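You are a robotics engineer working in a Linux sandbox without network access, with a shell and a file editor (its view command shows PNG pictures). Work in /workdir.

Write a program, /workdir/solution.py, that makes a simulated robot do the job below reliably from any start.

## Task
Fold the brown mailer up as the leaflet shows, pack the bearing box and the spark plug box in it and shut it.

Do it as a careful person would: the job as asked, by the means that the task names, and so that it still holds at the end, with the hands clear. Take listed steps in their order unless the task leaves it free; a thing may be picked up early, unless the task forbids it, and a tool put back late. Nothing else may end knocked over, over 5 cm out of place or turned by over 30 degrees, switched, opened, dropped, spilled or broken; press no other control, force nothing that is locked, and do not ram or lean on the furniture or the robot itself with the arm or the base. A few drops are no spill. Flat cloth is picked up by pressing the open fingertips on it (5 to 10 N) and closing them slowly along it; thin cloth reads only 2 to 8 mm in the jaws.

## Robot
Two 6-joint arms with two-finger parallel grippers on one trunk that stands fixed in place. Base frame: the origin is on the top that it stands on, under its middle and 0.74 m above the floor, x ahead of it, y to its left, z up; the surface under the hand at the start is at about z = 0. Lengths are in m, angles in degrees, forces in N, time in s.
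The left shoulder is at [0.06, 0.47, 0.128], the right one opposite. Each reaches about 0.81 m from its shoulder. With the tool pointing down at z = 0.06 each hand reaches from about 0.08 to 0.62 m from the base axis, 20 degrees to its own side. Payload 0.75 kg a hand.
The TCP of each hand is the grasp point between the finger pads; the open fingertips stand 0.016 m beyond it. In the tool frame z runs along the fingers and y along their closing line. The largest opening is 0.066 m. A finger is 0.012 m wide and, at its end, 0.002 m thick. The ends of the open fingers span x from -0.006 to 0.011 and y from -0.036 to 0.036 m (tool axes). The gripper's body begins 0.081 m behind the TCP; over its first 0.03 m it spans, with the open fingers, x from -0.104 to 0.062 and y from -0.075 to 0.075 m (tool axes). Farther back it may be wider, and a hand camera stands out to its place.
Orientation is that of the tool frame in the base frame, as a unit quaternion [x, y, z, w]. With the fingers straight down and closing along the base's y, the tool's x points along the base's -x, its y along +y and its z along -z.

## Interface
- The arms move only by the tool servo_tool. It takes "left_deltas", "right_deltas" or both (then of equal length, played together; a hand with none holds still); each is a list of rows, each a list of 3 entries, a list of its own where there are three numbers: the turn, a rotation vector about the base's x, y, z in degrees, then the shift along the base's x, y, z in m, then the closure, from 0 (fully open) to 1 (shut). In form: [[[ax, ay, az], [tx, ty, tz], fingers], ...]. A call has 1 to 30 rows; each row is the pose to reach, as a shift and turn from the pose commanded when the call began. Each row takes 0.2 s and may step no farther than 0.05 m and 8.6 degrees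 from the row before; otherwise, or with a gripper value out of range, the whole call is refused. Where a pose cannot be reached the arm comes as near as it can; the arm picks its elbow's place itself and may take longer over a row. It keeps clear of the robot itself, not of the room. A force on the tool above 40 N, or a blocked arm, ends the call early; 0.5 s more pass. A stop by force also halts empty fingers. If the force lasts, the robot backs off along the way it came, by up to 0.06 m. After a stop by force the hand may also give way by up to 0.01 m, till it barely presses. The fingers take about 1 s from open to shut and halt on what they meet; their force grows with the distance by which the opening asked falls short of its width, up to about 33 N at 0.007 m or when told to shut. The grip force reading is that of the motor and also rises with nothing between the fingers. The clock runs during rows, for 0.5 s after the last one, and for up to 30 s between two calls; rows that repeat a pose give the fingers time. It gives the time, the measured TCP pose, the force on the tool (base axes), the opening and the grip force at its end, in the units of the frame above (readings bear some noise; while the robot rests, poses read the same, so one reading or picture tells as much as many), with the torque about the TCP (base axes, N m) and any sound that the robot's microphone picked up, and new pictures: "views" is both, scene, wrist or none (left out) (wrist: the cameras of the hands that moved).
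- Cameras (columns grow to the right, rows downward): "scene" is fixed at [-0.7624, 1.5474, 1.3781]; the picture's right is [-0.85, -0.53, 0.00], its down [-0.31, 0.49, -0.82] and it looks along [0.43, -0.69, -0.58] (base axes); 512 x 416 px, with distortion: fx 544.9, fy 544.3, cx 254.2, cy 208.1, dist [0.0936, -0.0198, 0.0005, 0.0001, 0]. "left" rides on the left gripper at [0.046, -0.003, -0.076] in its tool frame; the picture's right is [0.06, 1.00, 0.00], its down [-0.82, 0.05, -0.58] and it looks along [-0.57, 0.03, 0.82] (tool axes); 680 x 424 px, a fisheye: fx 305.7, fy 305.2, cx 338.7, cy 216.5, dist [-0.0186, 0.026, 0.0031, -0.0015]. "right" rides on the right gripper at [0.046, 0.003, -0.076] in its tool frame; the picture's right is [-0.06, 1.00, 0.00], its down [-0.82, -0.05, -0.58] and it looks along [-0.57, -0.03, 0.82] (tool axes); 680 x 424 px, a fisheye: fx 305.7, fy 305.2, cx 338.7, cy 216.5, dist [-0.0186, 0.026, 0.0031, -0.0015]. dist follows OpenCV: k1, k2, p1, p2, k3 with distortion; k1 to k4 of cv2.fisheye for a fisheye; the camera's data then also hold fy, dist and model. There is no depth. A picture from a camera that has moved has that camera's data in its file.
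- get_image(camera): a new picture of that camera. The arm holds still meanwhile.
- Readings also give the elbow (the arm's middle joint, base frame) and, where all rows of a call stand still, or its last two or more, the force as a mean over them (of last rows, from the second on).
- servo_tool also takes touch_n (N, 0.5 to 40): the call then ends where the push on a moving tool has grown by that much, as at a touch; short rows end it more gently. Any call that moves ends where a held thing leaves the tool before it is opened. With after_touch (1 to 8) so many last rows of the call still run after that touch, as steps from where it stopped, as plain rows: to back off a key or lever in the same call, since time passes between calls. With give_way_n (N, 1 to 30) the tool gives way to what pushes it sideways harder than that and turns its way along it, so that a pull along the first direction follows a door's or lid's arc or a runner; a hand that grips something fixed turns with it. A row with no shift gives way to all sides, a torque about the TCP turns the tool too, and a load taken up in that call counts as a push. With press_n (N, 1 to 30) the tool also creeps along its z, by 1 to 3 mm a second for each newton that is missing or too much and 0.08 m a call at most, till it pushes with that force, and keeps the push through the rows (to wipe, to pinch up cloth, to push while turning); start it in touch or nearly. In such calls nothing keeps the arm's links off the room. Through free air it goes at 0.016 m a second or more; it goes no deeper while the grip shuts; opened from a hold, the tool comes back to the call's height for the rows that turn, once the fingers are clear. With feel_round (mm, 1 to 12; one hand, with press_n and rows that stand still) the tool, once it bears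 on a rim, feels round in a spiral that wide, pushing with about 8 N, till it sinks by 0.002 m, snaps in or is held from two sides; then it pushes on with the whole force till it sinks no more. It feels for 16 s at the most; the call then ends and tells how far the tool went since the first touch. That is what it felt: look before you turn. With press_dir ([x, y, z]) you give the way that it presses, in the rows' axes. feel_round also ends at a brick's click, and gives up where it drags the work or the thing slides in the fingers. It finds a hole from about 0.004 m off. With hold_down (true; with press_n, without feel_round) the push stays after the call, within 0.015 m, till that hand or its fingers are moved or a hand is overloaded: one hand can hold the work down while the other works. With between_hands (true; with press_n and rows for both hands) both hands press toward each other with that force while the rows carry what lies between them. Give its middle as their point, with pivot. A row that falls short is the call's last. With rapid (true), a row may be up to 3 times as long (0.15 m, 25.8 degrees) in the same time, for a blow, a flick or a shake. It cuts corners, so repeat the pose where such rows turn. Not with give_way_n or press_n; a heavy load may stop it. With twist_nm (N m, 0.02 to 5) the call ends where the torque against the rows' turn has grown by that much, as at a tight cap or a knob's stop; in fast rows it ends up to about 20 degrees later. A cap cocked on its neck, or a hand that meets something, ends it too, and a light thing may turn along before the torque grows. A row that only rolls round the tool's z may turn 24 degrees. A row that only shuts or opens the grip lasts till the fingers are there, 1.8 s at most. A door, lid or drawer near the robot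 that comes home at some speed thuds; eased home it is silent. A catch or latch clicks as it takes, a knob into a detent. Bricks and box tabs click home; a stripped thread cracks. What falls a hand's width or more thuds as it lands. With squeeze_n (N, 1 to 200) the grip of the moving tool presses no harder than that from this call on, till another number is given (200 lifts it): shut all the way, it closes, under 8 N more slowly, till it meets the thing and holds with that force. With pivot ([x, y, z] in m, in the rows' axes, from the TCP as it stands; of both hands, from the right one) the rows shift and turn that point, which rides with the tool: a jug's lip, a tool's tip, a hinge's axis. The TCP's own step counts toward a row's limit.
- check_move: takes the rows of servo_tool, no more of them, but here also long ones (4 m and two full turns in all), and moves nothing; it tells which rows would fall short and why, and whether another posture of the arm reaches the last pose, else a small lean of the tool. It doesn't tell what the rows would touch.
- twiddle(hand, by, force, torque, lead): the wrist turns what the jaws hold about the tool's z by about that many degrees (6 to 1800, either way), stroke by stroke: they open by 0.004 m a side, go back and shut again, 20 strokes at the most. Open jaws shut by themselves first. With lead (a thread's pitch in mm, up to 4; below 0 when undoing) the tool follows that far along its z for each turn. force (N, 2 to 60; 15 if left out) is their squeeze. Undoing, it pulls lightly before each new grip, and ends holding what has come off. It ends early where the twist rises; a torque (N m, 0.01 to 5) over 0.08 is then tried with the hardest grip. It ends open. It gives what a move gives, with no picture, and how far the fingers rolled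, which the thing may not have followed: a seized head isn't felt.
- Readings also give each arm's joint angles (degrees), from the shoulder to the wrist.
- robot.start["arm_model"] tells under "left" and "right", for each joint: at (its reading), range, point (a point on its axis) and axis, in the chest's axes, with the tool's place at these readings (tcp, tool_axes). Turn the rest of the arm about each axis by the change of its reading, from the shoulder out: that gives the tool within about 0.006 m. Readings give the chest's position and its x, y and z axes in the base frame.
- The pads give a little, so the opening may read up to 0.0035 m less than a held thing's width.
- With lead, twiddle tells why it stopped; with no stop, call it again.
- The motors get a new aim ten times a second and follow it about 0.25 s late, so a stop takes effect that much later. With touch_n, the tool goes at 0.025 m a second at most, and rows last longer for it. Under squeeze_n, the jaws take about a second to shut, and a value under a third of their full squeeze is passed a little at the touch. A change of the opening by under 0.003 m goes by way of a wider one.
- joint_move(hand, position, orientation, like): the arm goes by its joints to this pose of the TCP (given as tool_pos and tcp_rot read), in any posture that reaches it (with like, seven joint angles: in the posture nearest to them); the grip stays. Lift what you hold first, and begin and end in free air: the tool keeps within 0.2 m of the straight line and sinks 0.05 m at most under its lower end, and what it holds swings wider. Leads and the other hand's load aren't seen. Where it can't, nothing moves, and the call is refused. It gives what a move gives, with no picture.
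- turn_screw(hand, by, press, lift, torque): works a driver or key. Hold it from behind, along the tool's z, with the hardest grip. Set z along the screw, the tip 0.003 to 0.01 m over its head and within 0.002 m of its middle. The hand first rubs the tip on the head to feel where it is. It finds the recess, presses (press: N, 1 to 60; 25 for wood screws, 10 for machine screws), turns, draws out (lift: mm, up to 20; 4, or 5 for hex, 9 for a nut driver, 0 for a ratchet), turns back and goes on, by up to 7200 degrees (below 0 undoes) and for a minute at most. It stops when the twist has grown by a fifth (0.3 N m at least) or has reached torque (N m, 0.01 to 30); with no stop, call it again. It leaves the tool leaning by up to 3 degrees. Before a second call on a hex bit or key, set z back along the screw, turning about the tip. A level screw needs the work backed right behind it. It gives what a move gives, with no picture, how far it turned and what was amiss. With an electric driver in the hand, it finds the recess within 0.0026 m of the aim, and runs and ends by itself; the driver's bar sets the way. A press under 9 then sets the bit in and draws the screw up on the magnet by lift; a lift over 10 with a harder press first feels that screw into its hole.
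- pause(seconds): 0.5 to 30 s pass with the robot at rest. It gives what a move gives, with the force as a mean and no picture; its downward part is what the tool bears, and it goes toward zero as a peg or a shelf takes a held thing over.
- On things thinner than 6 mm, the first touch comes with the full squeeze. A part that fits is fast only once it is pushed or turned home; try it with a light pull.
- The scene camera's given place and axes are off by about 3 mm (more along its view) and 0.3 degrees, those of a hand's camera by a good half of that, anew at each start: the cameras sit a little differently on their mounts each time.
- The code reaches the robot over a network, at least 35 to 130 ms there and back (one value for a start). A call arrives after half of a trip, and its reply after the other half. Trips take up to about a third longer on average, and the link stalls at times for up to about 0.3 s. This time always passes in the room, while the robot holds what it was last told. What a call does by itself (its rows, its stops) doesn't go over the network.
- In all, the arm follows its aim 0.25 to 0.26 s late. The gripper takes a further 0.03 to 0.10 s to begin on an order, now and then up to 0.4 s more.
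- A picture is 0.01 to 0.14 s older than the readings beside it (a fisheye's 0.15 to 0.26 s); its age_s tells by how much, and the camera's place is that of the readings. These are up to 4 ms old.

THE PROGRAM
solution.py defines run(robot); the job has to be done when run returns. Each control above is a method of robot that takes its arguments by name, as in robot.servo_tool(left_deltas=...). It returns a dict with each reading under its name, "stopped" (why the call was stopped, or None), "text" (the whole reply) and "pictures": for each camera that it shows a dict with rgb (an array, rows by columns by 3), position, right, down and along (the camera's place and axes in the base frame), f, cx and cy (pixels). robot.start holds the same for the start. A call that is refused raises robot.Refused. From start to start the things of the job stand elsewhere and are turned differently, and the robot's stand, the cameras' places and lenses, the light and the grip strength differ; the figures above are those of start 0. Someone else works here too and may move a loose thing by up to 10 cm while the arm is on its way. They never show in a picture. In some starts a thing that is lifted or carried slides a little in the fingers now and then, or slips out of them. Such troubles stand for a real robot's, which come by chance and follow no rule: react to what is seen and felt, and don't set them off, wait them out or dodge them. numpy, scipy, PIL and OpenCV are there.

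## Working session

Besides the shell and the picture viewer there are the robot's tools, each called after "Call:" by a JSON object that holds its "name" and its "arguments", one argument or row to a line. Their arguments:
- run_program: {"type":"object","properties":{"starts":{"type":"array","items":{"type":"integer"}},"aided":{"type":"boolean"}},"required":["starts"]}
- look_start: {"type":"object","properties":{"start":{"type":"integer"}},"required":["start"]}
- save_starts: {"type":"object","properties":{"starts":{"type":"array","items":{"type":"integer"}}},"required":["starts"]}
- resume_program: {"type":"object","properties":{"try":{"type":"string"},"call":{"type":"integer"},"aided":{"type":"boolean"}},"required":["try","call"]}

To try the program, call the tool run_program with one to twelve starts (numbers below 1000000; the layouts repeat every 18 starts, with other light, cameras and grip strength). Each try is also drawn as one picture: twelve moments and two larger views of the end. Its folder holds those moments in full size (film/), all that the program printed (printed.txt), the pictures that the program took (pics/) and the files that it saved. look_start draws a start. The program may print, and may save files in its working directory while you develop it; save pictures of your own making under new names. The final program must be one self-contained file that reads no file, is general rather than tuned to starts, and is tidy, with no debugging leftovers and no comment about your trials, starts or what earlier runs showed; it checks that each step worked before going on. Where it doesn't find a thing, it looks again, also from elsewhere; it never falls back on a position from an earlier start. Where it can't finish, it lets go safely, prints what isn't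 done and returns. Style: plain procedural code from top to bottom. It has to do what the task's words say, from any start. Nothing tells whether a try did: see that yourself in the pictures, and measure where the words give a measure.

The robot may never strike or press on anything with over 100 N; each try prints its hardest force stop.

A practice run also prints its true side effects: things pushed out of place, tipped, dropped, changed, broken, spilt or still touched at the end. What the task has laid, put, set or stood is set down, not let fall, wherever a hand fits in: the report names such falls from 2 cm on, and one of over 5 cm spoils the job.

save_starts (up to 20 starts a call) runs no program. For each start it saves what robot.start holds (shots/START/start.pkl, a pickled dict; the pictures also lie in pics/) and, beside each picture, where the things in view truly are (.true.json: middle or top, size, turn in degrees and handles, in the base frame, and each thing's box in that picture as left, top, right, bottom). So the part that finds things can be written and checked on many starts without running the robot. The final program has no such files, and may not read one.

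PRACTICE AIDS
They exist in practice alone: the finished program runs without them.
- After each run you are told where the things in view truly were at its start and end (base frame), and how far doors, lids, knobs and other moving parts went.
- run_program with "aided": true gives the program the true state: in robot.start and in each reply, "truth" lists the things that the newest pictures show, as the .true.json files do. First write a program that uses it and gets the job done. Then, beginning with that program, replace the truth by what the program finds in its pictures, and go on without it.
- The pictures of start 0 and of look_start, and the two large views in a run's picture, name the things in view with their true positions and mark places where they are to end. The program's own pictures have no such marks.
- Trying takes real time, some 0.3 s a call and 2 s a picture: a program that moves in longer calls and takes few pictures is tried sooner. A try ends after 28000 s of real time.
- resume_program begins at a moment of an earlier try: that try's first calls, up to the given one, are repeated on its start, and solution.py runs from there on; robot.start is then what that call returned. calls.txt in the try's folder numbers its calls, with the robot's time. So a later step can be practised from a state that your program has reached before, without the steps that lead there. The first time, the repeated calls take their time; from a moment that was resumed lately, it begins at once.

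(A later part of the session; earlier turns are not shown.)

Call:
{"name": "resume_program", "arguments": {
  "try": "080_start36",
  "call": 237,
  "aided": true
}}

```text
start 36: the program ran to its end; ended at 1105 s after 264 calls; force stops 0; side effects: none; picture: runs/091_start36/film.png
truly, at the start (base frame, m): brown mailer middle [0.187, 0.042, 0.002], turned -97.0 degrees; bearing box middle [0.244, -0.221, 0.009], turned 7.0 degrees; brown mailer inside top [0.191, 0.041, 0.003], turned -97.0 degrees; spark plug box middle [0.025, 0.25, 0.011], turned 33.0 degrees; brown mailer right lid wing middle [0.348, -0.084, 0.002], turned to 0.0 degrees (shut 90.0, open 0.0); brown mailer right back ear middle [0.259, -0.083, 0.002], turned to 0.0 degrees (shut 90.0, open 0.0); brown mailer lid middle [0.361, 0.021, 0.002], turned to -0.0 degrees (shut 90.0, open 0.0); brown mailer back wall middle [0.275, 0.031, 0.002], turned to -0.0 degrees (shut 90.0, open 0.0); brown mailer tuck flap middle [0.443, 0.011, 0.002], turned to -0.0 degrees (shut 90.0, open 0.0); brown mailer left lid wing middle [0.374, 0.125, 0.002], turned to 0.0 degrees (shut 90.0, open 0.0); mailer leaflet middle [0.574, -0.048, 0.133], turned -93.0 degrees; brown mailer left back ear middle [0.287, 0.145, 0.002], turned to 0.0 degrees (shut 90.0, open 0.0); brown mailer right outer wall middle [0.172, -0.082, 0.002], turned to -0.0 degrees (shut 90.0, open 0.0); brown mailer right wall top middle [0.168, -0.117, 0.002], turned to 0.0 degrees (shut 90.0, open 0.0); brown mailer left inner wall middle [0.211, 0.234, 0.002], turned to 0.0 degrees (shut 90.0, open 0.0); brown mailer right inner wall middle [0.164, -0.151, 0.002], turned to 0.0 degrees (shut 90.0, open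 0.0)
truly, at the end (base frame, m): brown mailer middle [0.254, 0.004, 0.002], turned -91.0 degrees; bearing box middle [0.205, -0.349, 0.009], turned -91.0 degrees; brown mailer inside top [0.258, 0.004, 0.003], turned -91.0 degrees; spark plug box middle [0.215, 0.342, 0.011], turned 179.0 degrees; brown mailer left wall top middle [0.256, 0.094, 0.065], turned to 81.1 degrees (shut 90.0, open 0.0); brown mailer left lid wing middle [0.323, 0.108, 0.119], turned to -0.0 degrees (shut 90.0, open 0.0); brown mailer right lid wing middle [0.318, -0.103, 0.119], turned to 0.7 degrees (shut 90.0, open 0.0); brown mailer right wall top middle [0.252, -0.086, 0.065], turned to 81.5 degrees (shut 90.0, open 0.0); brown mailer left outer wall middle [0.256, 0.097, 0.033], turned to 89.6 degrees (shut 90.0, open 0.0); brown mailer left inner wall middle [0.256, 0.09, 0.035], turned to 98.2 degrees (shut 90.0, open 0.0); brown mailer right outer wall middle [0.252, -0.09, 0.033], turned to 89.6 degrees (shut 90.0, open 0.0); brown mailer right inner wall middle [0.252, -0.082, 0.035], turned to 97.8 degrees (shut 90.0, open 0.0); brown mailer left back ear middle [0.29, 0.093, 0.033], turned to 89.5 degrees (shut 90.0, open 0.0); brown mailer right back ear middle [0.286, -0.087, 0.033], turned to 89.5 degrees (shut 90.0, open 0.0); brown mailer tuck flap middle [0.328, 0.002, 0.201], turned to -0.6 degrees (shut 90.0, open 0.0); brown mailer lid middle [0.32, 0.002, 0.119], turned to -0.9 degrees (shut 90.0, open 0.0)
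truly, parts that move: brown mailer right lid wing turns from 90 (shut) to 0 (open) degrees: 0 at the start, 0 to 1 on the way, 0.7 at the end; brown mailer right back ear turns from 90 (shut) to 0 (open) degrees: 0 at the start, 0 to 112.3 on the way, 89.5 at the end; brown mailer lid turns from 90 (shut) to 0 (open) degrees: -0 at the start, -12.1 to 12.5 on the way, -0.9 at the end; brown mailer back wall turns from 90 (shut) to 0 (open) degrees: -0 at the start, -0 to 92.4 on the way, 85.7 at the end; brown mailer tuck flap turns from 90 (shut) to 0 (open) degrees: -0 at the start, -0.8 to -0 on the way, -0.6 at the end; brown mailer left lid wing turns from 90 (shut) to 0 (open) degrees: 0 at the start, 0 to 1 on the way, -0 at the end; brown mailer left back ear turns from 90 (shut) to 0 (open) degrees: 0 at the start, 0 to 103.3 on the way, 89.5 at the end; brown mailer right outer wall turns from 90 (shut) to 0 (open) degrees: -0 at the start, -0 to 90.4 on the way, 89.6 at the end
```

```bash
cd /workdir; grep -v "raise_s \|roll_si\|erect_b " runs/091*/log.txt | cut -c1-170 | head -120
```

```text
> lock the right side lock_side ck 237
> fold the right outer wall raise_side ck 237
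  raise_side n=272 t=700 (254,0,-90) e(-4,-0,1.0) [2% 325/331] fw=87? bw=73? lid=11? lfe=89 lbe=86 rfe=87 rbe=87 row=48
  erect_back_wall n=293 t=744 (254,0,-90) e(-4,-0,1.0) [2% 347/361] bw=86? lid=-2?
      .lock_si r314 [88 86 60 89 89 88 86 -1] tip 80 -14 29 F 0 0 0 op 33/1 M 3 0 2 t0
      .pinch_s r322 [89 94 68 89 89 88 86 -1] tip 82 -16 12 F 3 0 0 op 27/4 M 3 0 2 t0
FAULT no press
      .press_t r324 [89 92 62 89 89 88 86 -1] tip 88 -17 25 F -6 2 -5 op 45/0 M 3 0 2 t0
  lock_side n=330 t=818 (254,1,-90) e(-5,-0,1.0) [2% 312/352] rwt=51/57 riw=45/37
> lock the right side lock_side ck 330
      .catch_s r336 [57 77 38 112 112 88 86 -1] tip 118 -17 55 F 2 -3 12 op 40/0 M 4 0 2 t0
      .catch_s r338 [90 60 38 90 90 88 86 -1] tip 76 -15 60 F 12 -3 -3 op 40/1 M 4 0 2 t0
      .lock_si r340 [89 91 53 89 89 87 86 -1] tip 80 -14 31 F 3 1 3 op 33/1 M 4 0 2 t0
      .pinch_s r350 [89 96 62 89 89 87 85 -1] tip 79 -15 12 F 6 -2 -2 op 34/0 M 3 0 2 t0
    351  stopped in row 6 (right hand): the held thing left the tool; the commanded pose is now the measured one
      .pinch_s r354 [89 91 73 89 89 87 85 -1] tip 81 -15 13 F -1 1 -2 op 26/1 M 2 -1 2 t0
      .pinch_s r356 [89 81 87 89 89 87 85 -1] tip 83 -15 14 F 0 -1 -2 op 21/5 M 2 -1 2 t0
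    357  stopped in row 4 (right hand): the held thing left the tool; the commanded pose is now the measured one
      .pinch_s r360 [90 71 103 90 89 87 85 -1] tip 86 -16 15 F -3 1 -2 op 15/2 M 2 -1 2 t0
    361  stopped in row 4 (right hand): the held thing left the tool; the commanded pose is now the measured one
      .pinch_s r364 [90 79 100 90 90 87 85 -1] tip 88 -15 14 F 0 -1 -3 op 11/0 M 2 -1 2 t0
      .pinch_s r366 [90 79 100 90 90 87 85 -1] tip 88 -14 15 F -6 2 -3 op 22/0 M 2 -1 2 t0
      .press_t r368 [90 79 100 90 90 87 85 -1] tip 90 -16 26 F -3 1 -3 op 22/0 M 2 -1 2 t0
      .press_t r370 [90 80 100 90 90 87 85 -1] tip 89 -17 26 F -3 0 -5 op 10/1 M 2 -2 2 t0
    371 click, click 
      .press_t r372 [90 80 100 90 90 87 85 -1] tip 89 -17 25 F 1 -2 18 op 9/15 M 3 -2 2 t0
      .press_t r374 [90 80 100 90 90 87 85 -1] tip 89 -17 25 F 0 0 0 op 9/15 M 3 -2 2 t0
      .press_t r376 [90 80 99 90 90 87 85 -1] tip 89 -17 25 F 0 1 0 op 22/0 M 3 -2 2 t0
      .press_t r378 [90 80 99 90 90 87 85 -1] tip 90 -16 26 F -3 1 -3 op 45/0 M 3 -2 2 t0
  lock_side n=384 t=910 (251,1,-90) e(-3,-1,0.8) [2% 320/361] row=84/90 rwt=70/80 riw=88/99
> lock the left side lock_side ck 384
> fold the left outer wall raise_side ck 384
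  raise_side n=419 t=970 (251,2,-90) e(-3,-1,0.8) [2% 327/344] fw=90? low=48
      .lock_si l442 [89 92 55 90 89 91 85 -1] tip -81 -14 28 F -1 0 0 op 32/2 M 3 1 2 t0
    443  stopped in row 11 (left hand): the held thing left the tool; the commanded pose is now the measured one
      .pinch_s l446 [89 94 68 90 89 91 86 -1] tip -83 -14 15 F -2 1 1 op 26/2 M 3 1 2 t0
FAULT no press
      .press_t l448 [88 86 60 89 89 91 86 -1] tip -86 -16 31 F 0 -2 -5 op 45/0 M 3 1 2 t0
  lock_side n=455 t=1033 (252,5,-90) e(-3,-1,0.6) [2% 305/319] lwt=49/57 liw=46/37
> lock the left side lock_side ck 455
      .catch_s l462 [56 73 43 101 103 91 86 -1] tip -119 -15 55 F -4 -4 12 op 40/0 M 2 1 2 t0
      .catch_s l464 [90 58 38 90 90 91 86 -1] tip -76 -13 61 F -14 -4 -1 op 41/2 M 3 1 2 t0
    465  stopped in row 8 (left hand): the held thing left the tool; the commanded pose is now the measured one
      .lock_si l468 [88 90 55 89 89 91 86 -1] tip -81 -14 30 F -3 -1 2 op 34/0 M 3 2 2 t0
      .pinch_s l470 [89 95 60 90 89 91 86 -1] tip -79 -15 12 F -9 -3 0 op 34/0 M 3 2 2 t0
      .pinch_s l472 [90 94 67 90 90 91 86 -1] tip -82 -15 12 F 5 2 6 op 28/8 M 3 2 2 t0
      .pinch_s l474 [90 79 88 90 90 91 86 -1] tip -84 -14 12 F 10 4 7 op 22/8 M 4 2 2 t0
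    475  stopped in row 5 (left hand): the held thing left the tool; the commanded pose is now the measured one
      .pinch_s l478 [90 69 109 90 90 91 86 -1] tip -88 -14 12 F 2 1 0 op 15/0 M 5 2 2 t0
      .pinch_s l480 [90 69 109 90 90 91 86 -1] tip -90 -16 11 F 8 3 -2 op 11/0 M 5 1 2 t0
      .pinch_s l482 [90 69 109 90 90 91 86 -1] tip -88 -15 14 F 3 1 -4 op 22/0 M 5 1 2 t0
      .press_t l484 [90 69 109 90 90 91 86 -1] tip -89 -15 26 F 7 1 -1 op 22/0 M 5 1 2 t0
      .press_t l486 [90 71 109 90 90 91 86 -1] tip -90 -15 25 F 8 3 -1 op 9/12 M 5 1 2 t0
    487 click, click 
      .press_t l488 [90 81 99 90 90 91 86 -1] tip -90 -15 23 F 1 2 14 op 9/12 M 4 1 2 t0
      .press_t l490 [90 81 99 90 90 91 86 -1] tip -90 -15 24 F 1 1 1 op 9/12 M 4 1 2 t0
      .press_t l492 [90 81 98 90 90 91 86 -1] tip -90 -16 24 F 0 0 -2 op 22/0 M 4 1 2 t0
      .press_t l494 [90 81 98 90 90 91 86 -1] tip -89 -16 28 F 7 3 -2 op 45/0 M 4 1 2 t0
  lock_side n=501 t=1105 (253,9,-91) e(-5,-1,0.4) [2% 321/357] low=84/90 lwt=74/81 liw=88/98
END 501 real 638 cpu 13
```

```bash
cd /workdir && ls src old && cat src/*.py > solution.py && wc solution.py src/*.py && python3 -m py_compile solution.py && echo ok
```

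```text
old:
10_motion.py
20_mailer.py
40_hands.py
50_job.py
aided_override.py
devlib.py
dry.py
s068
s071
s074
s080
s085
src_066

src:
10_motion.py
20_mailer.py
30_sight.py
32_mailer_sight.py
33_box_sight.py
35_look.py
40_hands.py
50_job.py
  1823  10115  80134 solution.py
   315   1717  13736 src/10_motion.py
    50    358   2525 src/20_mailer.py
   111    795   5905 src/30_sight.py
   301   1891  15045 src/32_mailer_sight.py
    68    400   3436 src/33_box_sight.py
    81    418   3488 src/35_look.py
   157    862   6303 src/40_hands.py
   740   3674  29696 src/50_job.py
  3646  20230 160268 total
ok
```

```bash
cd /workdir && cat src/10_motion.py src/20_mailer.py
```

```text
import re
from functools import partial
from itertools import permutations

import numpy as np
import cv2
from scipy.optimize import minimize
from scipy.spatial.transform import Rotation

HANDS = ("left", "right")
JOINTS = [0, 1, 3, 4, 5, 6]                    # the third listed joint is rigid
FRICTION = np.radians([0.1, 0.7, 0.52, 0.2, 0.26, 0.2])      # half width of each joint's dead band
SOFTNESS = np.radians([0.37, 0.33, 0.23, 0.65, 0.65, 0.65])    # how far each joint gives for 1 N m
SAG = 0.35                                     # the share of its weight that an arm leaves to its joints' springs
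OPEN_WIDTH = 0.066
TIP = 0.016                                    # fingertips beyond the TCP
X, Y, Z = np.eye(3)

S = {}                                         # what is known of the robot and the mailer


class Failed(Exception):
    """A step of the job went wrong."""


class GivenUp(Exception):
    """A step went wrong so often that it is not tried again."""


# ---------------------------------------------------------------- geometry

def unit(v):
    v = np.asarray(v, float)
    return v / np.linalg.norm(v)


def turn(vector):
    return cv2.Rodrigues(np.asarray(vector, float))[0]


def turn_vector(R):
    return Rotation.from_matrix(R).as_rotvec()


def frame(R=np.eye(3), p=(0, 0, 0)):
    T = np.eye(4)
    T[:3, :3], T[:3, 3] = R, p
    return T


def inverse(T):
    return frame(T[:3, :3].T, -T[:3, :3].T @ T[:3, 3])


def apply(T, points):
    return np.asarray(points, float) @ T[:3, :3].T + T[:3, 3]


def hinge(axis, point, angle):
    R = turn(np.asarray(axis) * angle)
    return frame(R, point - R @ point)


def nudge(six):
    return frame(turn(six[:3]), six[3:])


def blend(A, B, t):
    """The pose part of the way from A to B, with the fingertips on a straight line."""
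    R = turn(turn_vector(B[:3, :3] @ A[:3, :3].T) * t) @ A[:3, :3]
    tip = (1 - t) * apply(A, Z * TIP) + t * apply(B, Z * TIP)
    return frame(R, tip - R @ Z * TIP)


# ---------------------------------------------------------------- the arms

def forward(arm, q):
    """The tool's pose at joint angles q, and the joints' points and axes."""
    T, points, axes = np.eye(4), [], []
    for axis, point, angle in zip(arm["axes"], arm["points"], q - arm["at"]):
        points.append(apply(T, point))
        axes.append(T[:3, :3] @ axis)
        T = T @ hinge(axis, point, angle)
    return T @ arm["tool"], np.array(points), np.array(axes)


def jacobian(T, points, axes):
    return np.vstack([np.cross(axes, T[:3, 3] - points).T, axes.T])


def weight_torques(T, points, axes):
    torques = np.zeros(6)
    for mass, place, count in ((0.8, 0.33 * points[1] + 0.67 * points[2], 2),
                               (0.75, 0.45 * points[2] + 0.55 * points[4], 3), (0.8, apply(T, -0.11 * Z), 6)):
        torques[:count] += (np.cross(axes, place - points) @ Z)[:count] * -9.81 * mass
    return torques


def solve_joints(arm, goal, q, calm=0.0):
    """Joint angles near q for the pose goal, and by how much (m) they miss it.
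    With calm, the tool leans a little off rather than spin the forearm where the wrist is straight."""
    weight, begin = np.array([1, 1, 1, 0.1, 0.1, 0.1]), q
    stay = np.diag([0, 0, 0, calm, 0, 0]) ** 2
    tip = frame(p=Z * TIP)
    for _ in range(40):
        T, points, axes = forward(arm, q)
        T = T @ tip
        error = np.r_[(goal @ tip)[:3, 3] - T[:3, 3], turn_vector(goal[:3, :3] @ T[:3, :3].T)] * weight
        J = jacobian(T, points, axes) * weight[:, None]
        step = np.linalg.solve(J.T @ J + stay + 1e-6 * np.eye(6), J.T @ error + stay @ (begin - q))
        if np.abs(step).max() < 2e-5:
            break
        q = np.clip(q + step * min(1, 0.3 / np.abs(step).max()), *arm["limits"])
    return q, max(np.linalg.norm(error[:3]), np.linalg.norm(error[3:]) / 4)


def read_pose(reply, hand):
    return frame(Rotation.from_quat(reply[hand + "_tcp_rot"]).as_matrix(), reply[hand + "_tool_pos"])


def camera_pose(picture):
    axes = np.column_stack([picture["right"], picture["down"], picture["along"]])
    return frame(Rotation.from_matrix(axes).as_matrix(), picture["position"])


def note_reading(reply):
    """Keep each arm's joint angles, and in free air the aim that they lag behind, which the force tells."""
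    S["clicks"] = S.get("clicks", 0) + str(reply.get("heard")).count("click")
    S["reply"] = reply
    for hand in HANDS:
        arm = S[hand]
        q = np.radians(reply[hand + "_joint angles"])[JOINTS]
        arm["q"] = q = (q + solve_joints(arm, read_pose(reply, hand), q)[0]) / 2
        T, points, axes = forward(arm, q)
        torques = np.cross(axes, points[4] - points) @ reply[hand + "_contact_force"]
        torques[3:] = axes[3:] @ reply[hand + "_wrist_torque"]
        if not arm["touching"] and (np.abs(SOFTNESS * torques)[1:3] < 1.6 * FRICTION[1:3]).all():
            arm["readings"] += 1
            seen = q - SOFTNESS * (torques + SAG * weight_torques(T, points, axes))
            arm["aim"] = arm["aim"] + (seen - arm["aim"]) / min(arm["readings"], 7)
        arm["opening"] = reply[hand + "_opening"]


def set_up_arms(robot):
    S["robot"] = robot
    chest = np.array(robot.start["chest position"])
    for hand in HANDS:
        model = robot.start["arm_model"][hand]
        tool = Rotation.from_matrix(np.array(model["tool_axes"]).T).as_matrix()
        limits = np.radians(model["range"])[JOINTS]
        limits[1, 0] = np.radians(-30)          # farther back the elbow may meet a wall
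        picture = robot.start["pictures"][hand]
        S[hand] = dict(mount=inverse(read_pose(robot.start, hand)) @ camera_pose(picture),
                       at=np.radians(model["at"])[JOINTS], points=np.array(model["point"])[JOINTS] + chest,
                       axes=np.array([unit(model["axis"][j]) for j in JOINTS]),
                       tool=frame(tool, model["tcp"] + chest), limits=(limits[:, 0] + 0.02, limits[:, 1] - 0.02),
                       offset=np.zeros(6), asked=OPEN_WIDTH, touching=False, readings=0, aim=np.radians(model["at"])[JOINTS])
    note_reading(robot.start)
    for hand in HANDS:
        start_afresh(hand)


def where(hand):
    """The tool's true pose: the read joint angles with their calibrated offsets."""
    arm = S[hand]
    return forward(arm, arm["q"] + arm["offset"])[0]


def start_afresh(hand):
    S[hand].update(goal=where(hand), force=np.zeros(3), wanted=S[hand]["q"], sprung=np.zeros(6))


def plan_rows(hand, path):
    """Joint aims that bring the fingertips along a path, each with the number of the point that it serves.
    The aims lead by the joints' dead bands and by as much as the joints give under the force."""
    arm = S[hand]
    q, sprung, lead, aims = arm["wanted"], arm["sprung"], np.zeros(6), []
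    for pose, force, _ in path:
        before = q + sprung
        true_q, short = solve_joints(arm, pose, q + arm["offset"], calm=0.015)
        if short > 0.004:
            raise Failed(f"the {hand} hand cannot reach {pose[:3, 3].round(3)}")
        T, points, axes = forward(arm, true_q)
        sag = SOFTNESS * SAG * weight_torques(T, points, axes)
        q, sprung = true_q - arm["offset"], SOFTNESS * (np.cross(axes, apply(pose, Z * TIP) - points) @ force)
        pace = np.clip((q + sprung - before) / 0.0012, -1, 1)
        lead += np.abs(pace) * (np.sign(pace) * FRICTION - lead)
        aims.append(q + sprung - sag + lead)
    rows = [(arm["aim"], 0)]
    for number, aim in enumerate(aims + [aims[-1], aims[-1] - lead]):
        step = inverse(forward(arm, rows[-1][0])[0]) @ forward(arm, aim)[0]
        count = int(max(np.linalg.norm(step[:3, 3]) / 0.046, np.linalg.norm(turn_vector(step[:3, :3])) / 0.142)) + 1
        rows += [(between, min(number, len(path) - 1)) for between in np.linspace(rows[-1][0], aim, count + 1)[1:]]
    return rows[1:], dict(goal=pose, force=force, wanted=q, sprung=sprung)


def deltas_for(hand, path, rows):
    """The rows of one call, as servo_tool takes them. The fingers are only told of changes that they follow directly."""
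    arm, deltas = S[hand], []
    begin = forward(arm, arm["aim"])[0]
    for arm["aim"], number in rows:
        if abs(path[number][2] - arm["asked"]) > 0.0032 or number == len(path) - 1:
            arm["asked"] = path[number][2]
        T = forward(arm, arm["aim"])[0]
        deltas.append([np.degrees(turn_vector(T[:3, :3] @ begin[:3, :3].T)).tolist(), (T[:3, 3] - begin[:3, 3]).tolist(),
                       float(np.clip(1 - arm["asked"] / OPEN_WIDTH, 0, 1))])
    return deltas


def take_up_again(moved, stopped):
    """Start from where the moved hands are. A stop makes the other arm slack too: if it held the work, it presses again."""
    slack = HANDS if stopped else moved
    holds = {hand: (S[hand]["goal"], S[hand]["force"]) for hand in slack if hand not in moved and S[hand]["force"].any()}
    for hand in slack:
        S[hand].update(aim=S[hand]["q"], readings=0)
        start_afresh(hand)
    for hand, hold in holds.items():
        move(hand, hold)


def play(paths, carrying=False, rest=0, **options):
    """Play the path of each hand in paths, one row for each of its points.
    Card that slides out from between the fingers stops a call; unless a thing is carried, the path goes on."""
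    plans = {hand: plan_rows(hand, path) for hand, path in paths.items()}
    count = max(len(rows) for rows, _ in plans.values()) + rest
    padded = {hand: rows + rows[-1:] * (count - len(rows)) for hand, (rows, _) in plans.items()}
    for part in np.array_split(np.arange(count), int(np.ceil(count / 30))):
        deltas = {hand + "_deltas": deltas_for(hand, paths[hand], [padded[hand][k] for k in part]) for hand in paths}
        for hand, path in paths.items():
            S[hand]["touching"] = carrying or path[padded[hand][part[-1]][1]][1].any()
        try:
            reply = S["robot"].servo_tool(**deltas, **{"views": "none", **options})
        except S["robot"].Refused as refusal:
            take_up_again(paths, False)
            raise Failed(str(refusal))
        note_reading(reply)
        trouble = reply["stopped"] or next((f"{key}: {reply[key]}" for key in reply if "out of reach" in key), None)
        if trouble:
            take_up_again(paths, reply["stopped"])
            if "left the tool" not in trouble or carrying:
                raise Failed(trouble)
            row = min(part[0] + int([*re.findall(r"row (\d+)", trouble), len(part)][0]), count - 1)
            remains = {hand: fill(hand, path[padded[hand][row][1]:], 0.025) for hand, path in paths.items()}
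            return play(remains, rest=rest, **options)
    for hand, (_, end) in plans.items():
        S[hand].update(end)


def fill(hand, stops, step, opening=None):
    """A path through stops, spaced by about step (m) or a matching turn.
    A stop is a pose, with the force that the fingertips exert there and the opening if these are given."""
    last, path = (S[hand]["goal"], S[hand]["force"], S[hand]["asked"] if opening is None else opening), []
    for stop in stops:
        stop = stop if isinstance(stop, tuple) else (stop, np.zeros(3))
        stop = (*stop, last[2])[:3]
        shift = np.linalg.norm(apply(stop[0], Z * TIP) - apply(last[0], Z * TIP))
        angle = np.degrees(np.linalg.norm(turn_vector(stop[0][:3, :3] @ last[0][:3, :3].T)))
        count = int(max(shift / step, angle / min(7.5, 2 + 300 * step), np.linalg.norm(stop[1] - last[1]) / 3) + 0.999) or 1
        path += [(blend(last[0], stop[0], t), last[1] * (1 - t) + stop[1] * t, last[2] * (1 - t) + stop[2] * t)
                 for t in np.arange(1, count + 1) / count]
        last = stop
    return path


def move(hand, *stops, step=0.025, opening=None, **options):
    play({hand: fill(hand, stops, step, opening)}, **options)


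def posture(hand, pose):
    """The true joint angles for a pose with the elbow and the wrist bent the usual way."""
    arm = S[hand]
    bearing = (pose[:3, 3] - arm["points"][0])[:2]
    home = (arm["tool"][:3, 3] - arm["points"][0])[:2]
    swing = (np.arctan2(*bearing[::-1]) - np.arctan2(*home[::-1])) * arm["axes"][0][2] + arm["at"][0]
    found = [solve_joints(arm, pose, np.array([swing, 0.3, 1.9, 0, 0.8, roll])) for roll in (0, -2.1, 2.1)]
    return min(found, key=lambda option: option[1] + 0.002 * (option[0][4] < 0) + 1e-4 * abs(option[0][3]))


def route(hand, pose, opening=None):
    """A path to a pose through free air, on which every joint turns evenly."""
    arm = S[hand]
    begin, (end, short) = arm["wanted"] + arm["offset"], posture(hand, pose)
    if short > 0.002:
        raise Failed(f"the {hand} hand cannot reach {pose[:3, 3].round(3)}")
    ways = np.linspace(begin, end, int(np.abs((end - begin) / (0.07, 0.07, 0.07, 0.09, 0.09, 0.11)).max()) + 2)
    return fill(hand, [forward(arm, q)[0] for q in ways[1:]], 0.04, opening)


def travel(hand, pose, opening=None, **options):
    play({hand: route(hand, pose, opening)}, **options)


def wait(seconds):
    note_reading(S["robot"].pause(seconds=seconds))


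def miss(hand):
    """Where the fingertips are, from where they should be."""
    return apply(where(hand), Z * TIP) - apply(S[hand]["goal"], Z * TIP)


def settle(hand, **options):
    for _ in range(2):
        if np.linalg.norm(miss(hand)) < 0.0015:
            break
        S[hand]["wanted"] = S[hand]["q"]
        move(hand, S[hand]["goal"], **options)


def tool_pose(point, along, camera_side, grasp=(0, 0, TIP)):
    """The tool pointing along, its camera toward camera_side, and its point grasp at point."""
    z = unit(along)
    x = unit(camera_side - z * np.dot(camera_side, z))
    R = np.column_stack([x, np.cross(z, x), z])
    return frame(R, point - R @ grasp)


# ---------------------------------------------------------------- the mailer's shape
# Mailer frame (mm): origin under the middle of the base, u (x) to its right, v (y) toward the lid.

CARD = 3.0
MIDDLE = np.array([0, 0.04, 0])                # of the flat blank, in m
SIDE = {"left": -1, "right": 1}


def mirrored(half):
    return half + [(-u, v) for u, v in half[::-1] if u]


def list_panels():
    """name: (parent, a point on the crease, the way out from the crease, outline when flat)."""
    panels = {
        "base": (None, (0, 0), (1, 0), mirrored([(93.3, -56.5), (93.3, 56.5)])),
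        "front wall": ("base", (0, -56.5), (0, -1),
                       mirrored([(0, -109.5), (7, -112.5), (10, -119.5), (90, -119.5), (90, -56.5)])),
        "back wall": ("base", (0, 56.5), (0, 1), mirrored([(90, 56.5), (90, 119.6)])),
        "lid": ("back wall", (0, 119.6), (0, 1), mirrored([(82.1, 119.6), (82.1, 229.2)])),
        "tuck flap": ("lid", (0, 229.2), (0, 1),
                      mirrored([(77.5, 229.2), (77.5, 266), (75, 276), (68, 283), (58, 285.8)]))}
    ear = [(90, 59.5), (142.5, 60), (142.5, 101), (115.5, 116), (90, 117.5)]
    wing = [(82.1, 121), (86, 121), (95, 124), (108, 133), (122, 149), (136.5, 171), (136.5, 203), (82.1, 222)]
    inner = [(163.2, 54), (224.5, 51), (224.5, 41), (227, 39), (227, 21), (224.5, 19)]
    for side, s in SIDE.items():
        for name, parent, crease, outline in (
                ("front ear", "front wall", 90, [(u, -v) for u, v in ear]),
                ("back ear", "back wall", 90, ear),
                ("lid wing", "lid", 82.1, wing),
                ("outer wall", "base", 93.3, [(93.3, -58), (156.3, -58), (156.3, 58), (93.3, 58)]),
                ("wall top", side + " outer wall", 156.3, [(156.3, -55), (163.2, -54), (163.2, 54), (156.3, 55)]),
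                ("inner wall", side + " wall top", 163.2, [(u, -v) for u, v in inner] + inner[::-1])):
            panels[side + " " + name] = (parent, (s * crease, 0), (s, 0), [(s * u, v) for u, v in outline][::s])
    return panels


PANELS = list_panels()


def panel_frames(angles):
    """For each panel, the move (mm) from its place in the flat blank to its place at these angles (degrees)."""
    frames = {}
    for name, (parent, point, out, _) in PANELS.items():
        axis = np.array([out[1], -out[0], 0.0])
        bend = hinge(axis, np.array([*point, CARD / 2]), np.radians(angles.get(name, 0)))
        frames[name] = frames[parent] @ bend if parent else np.eye(4)
    return frames
```

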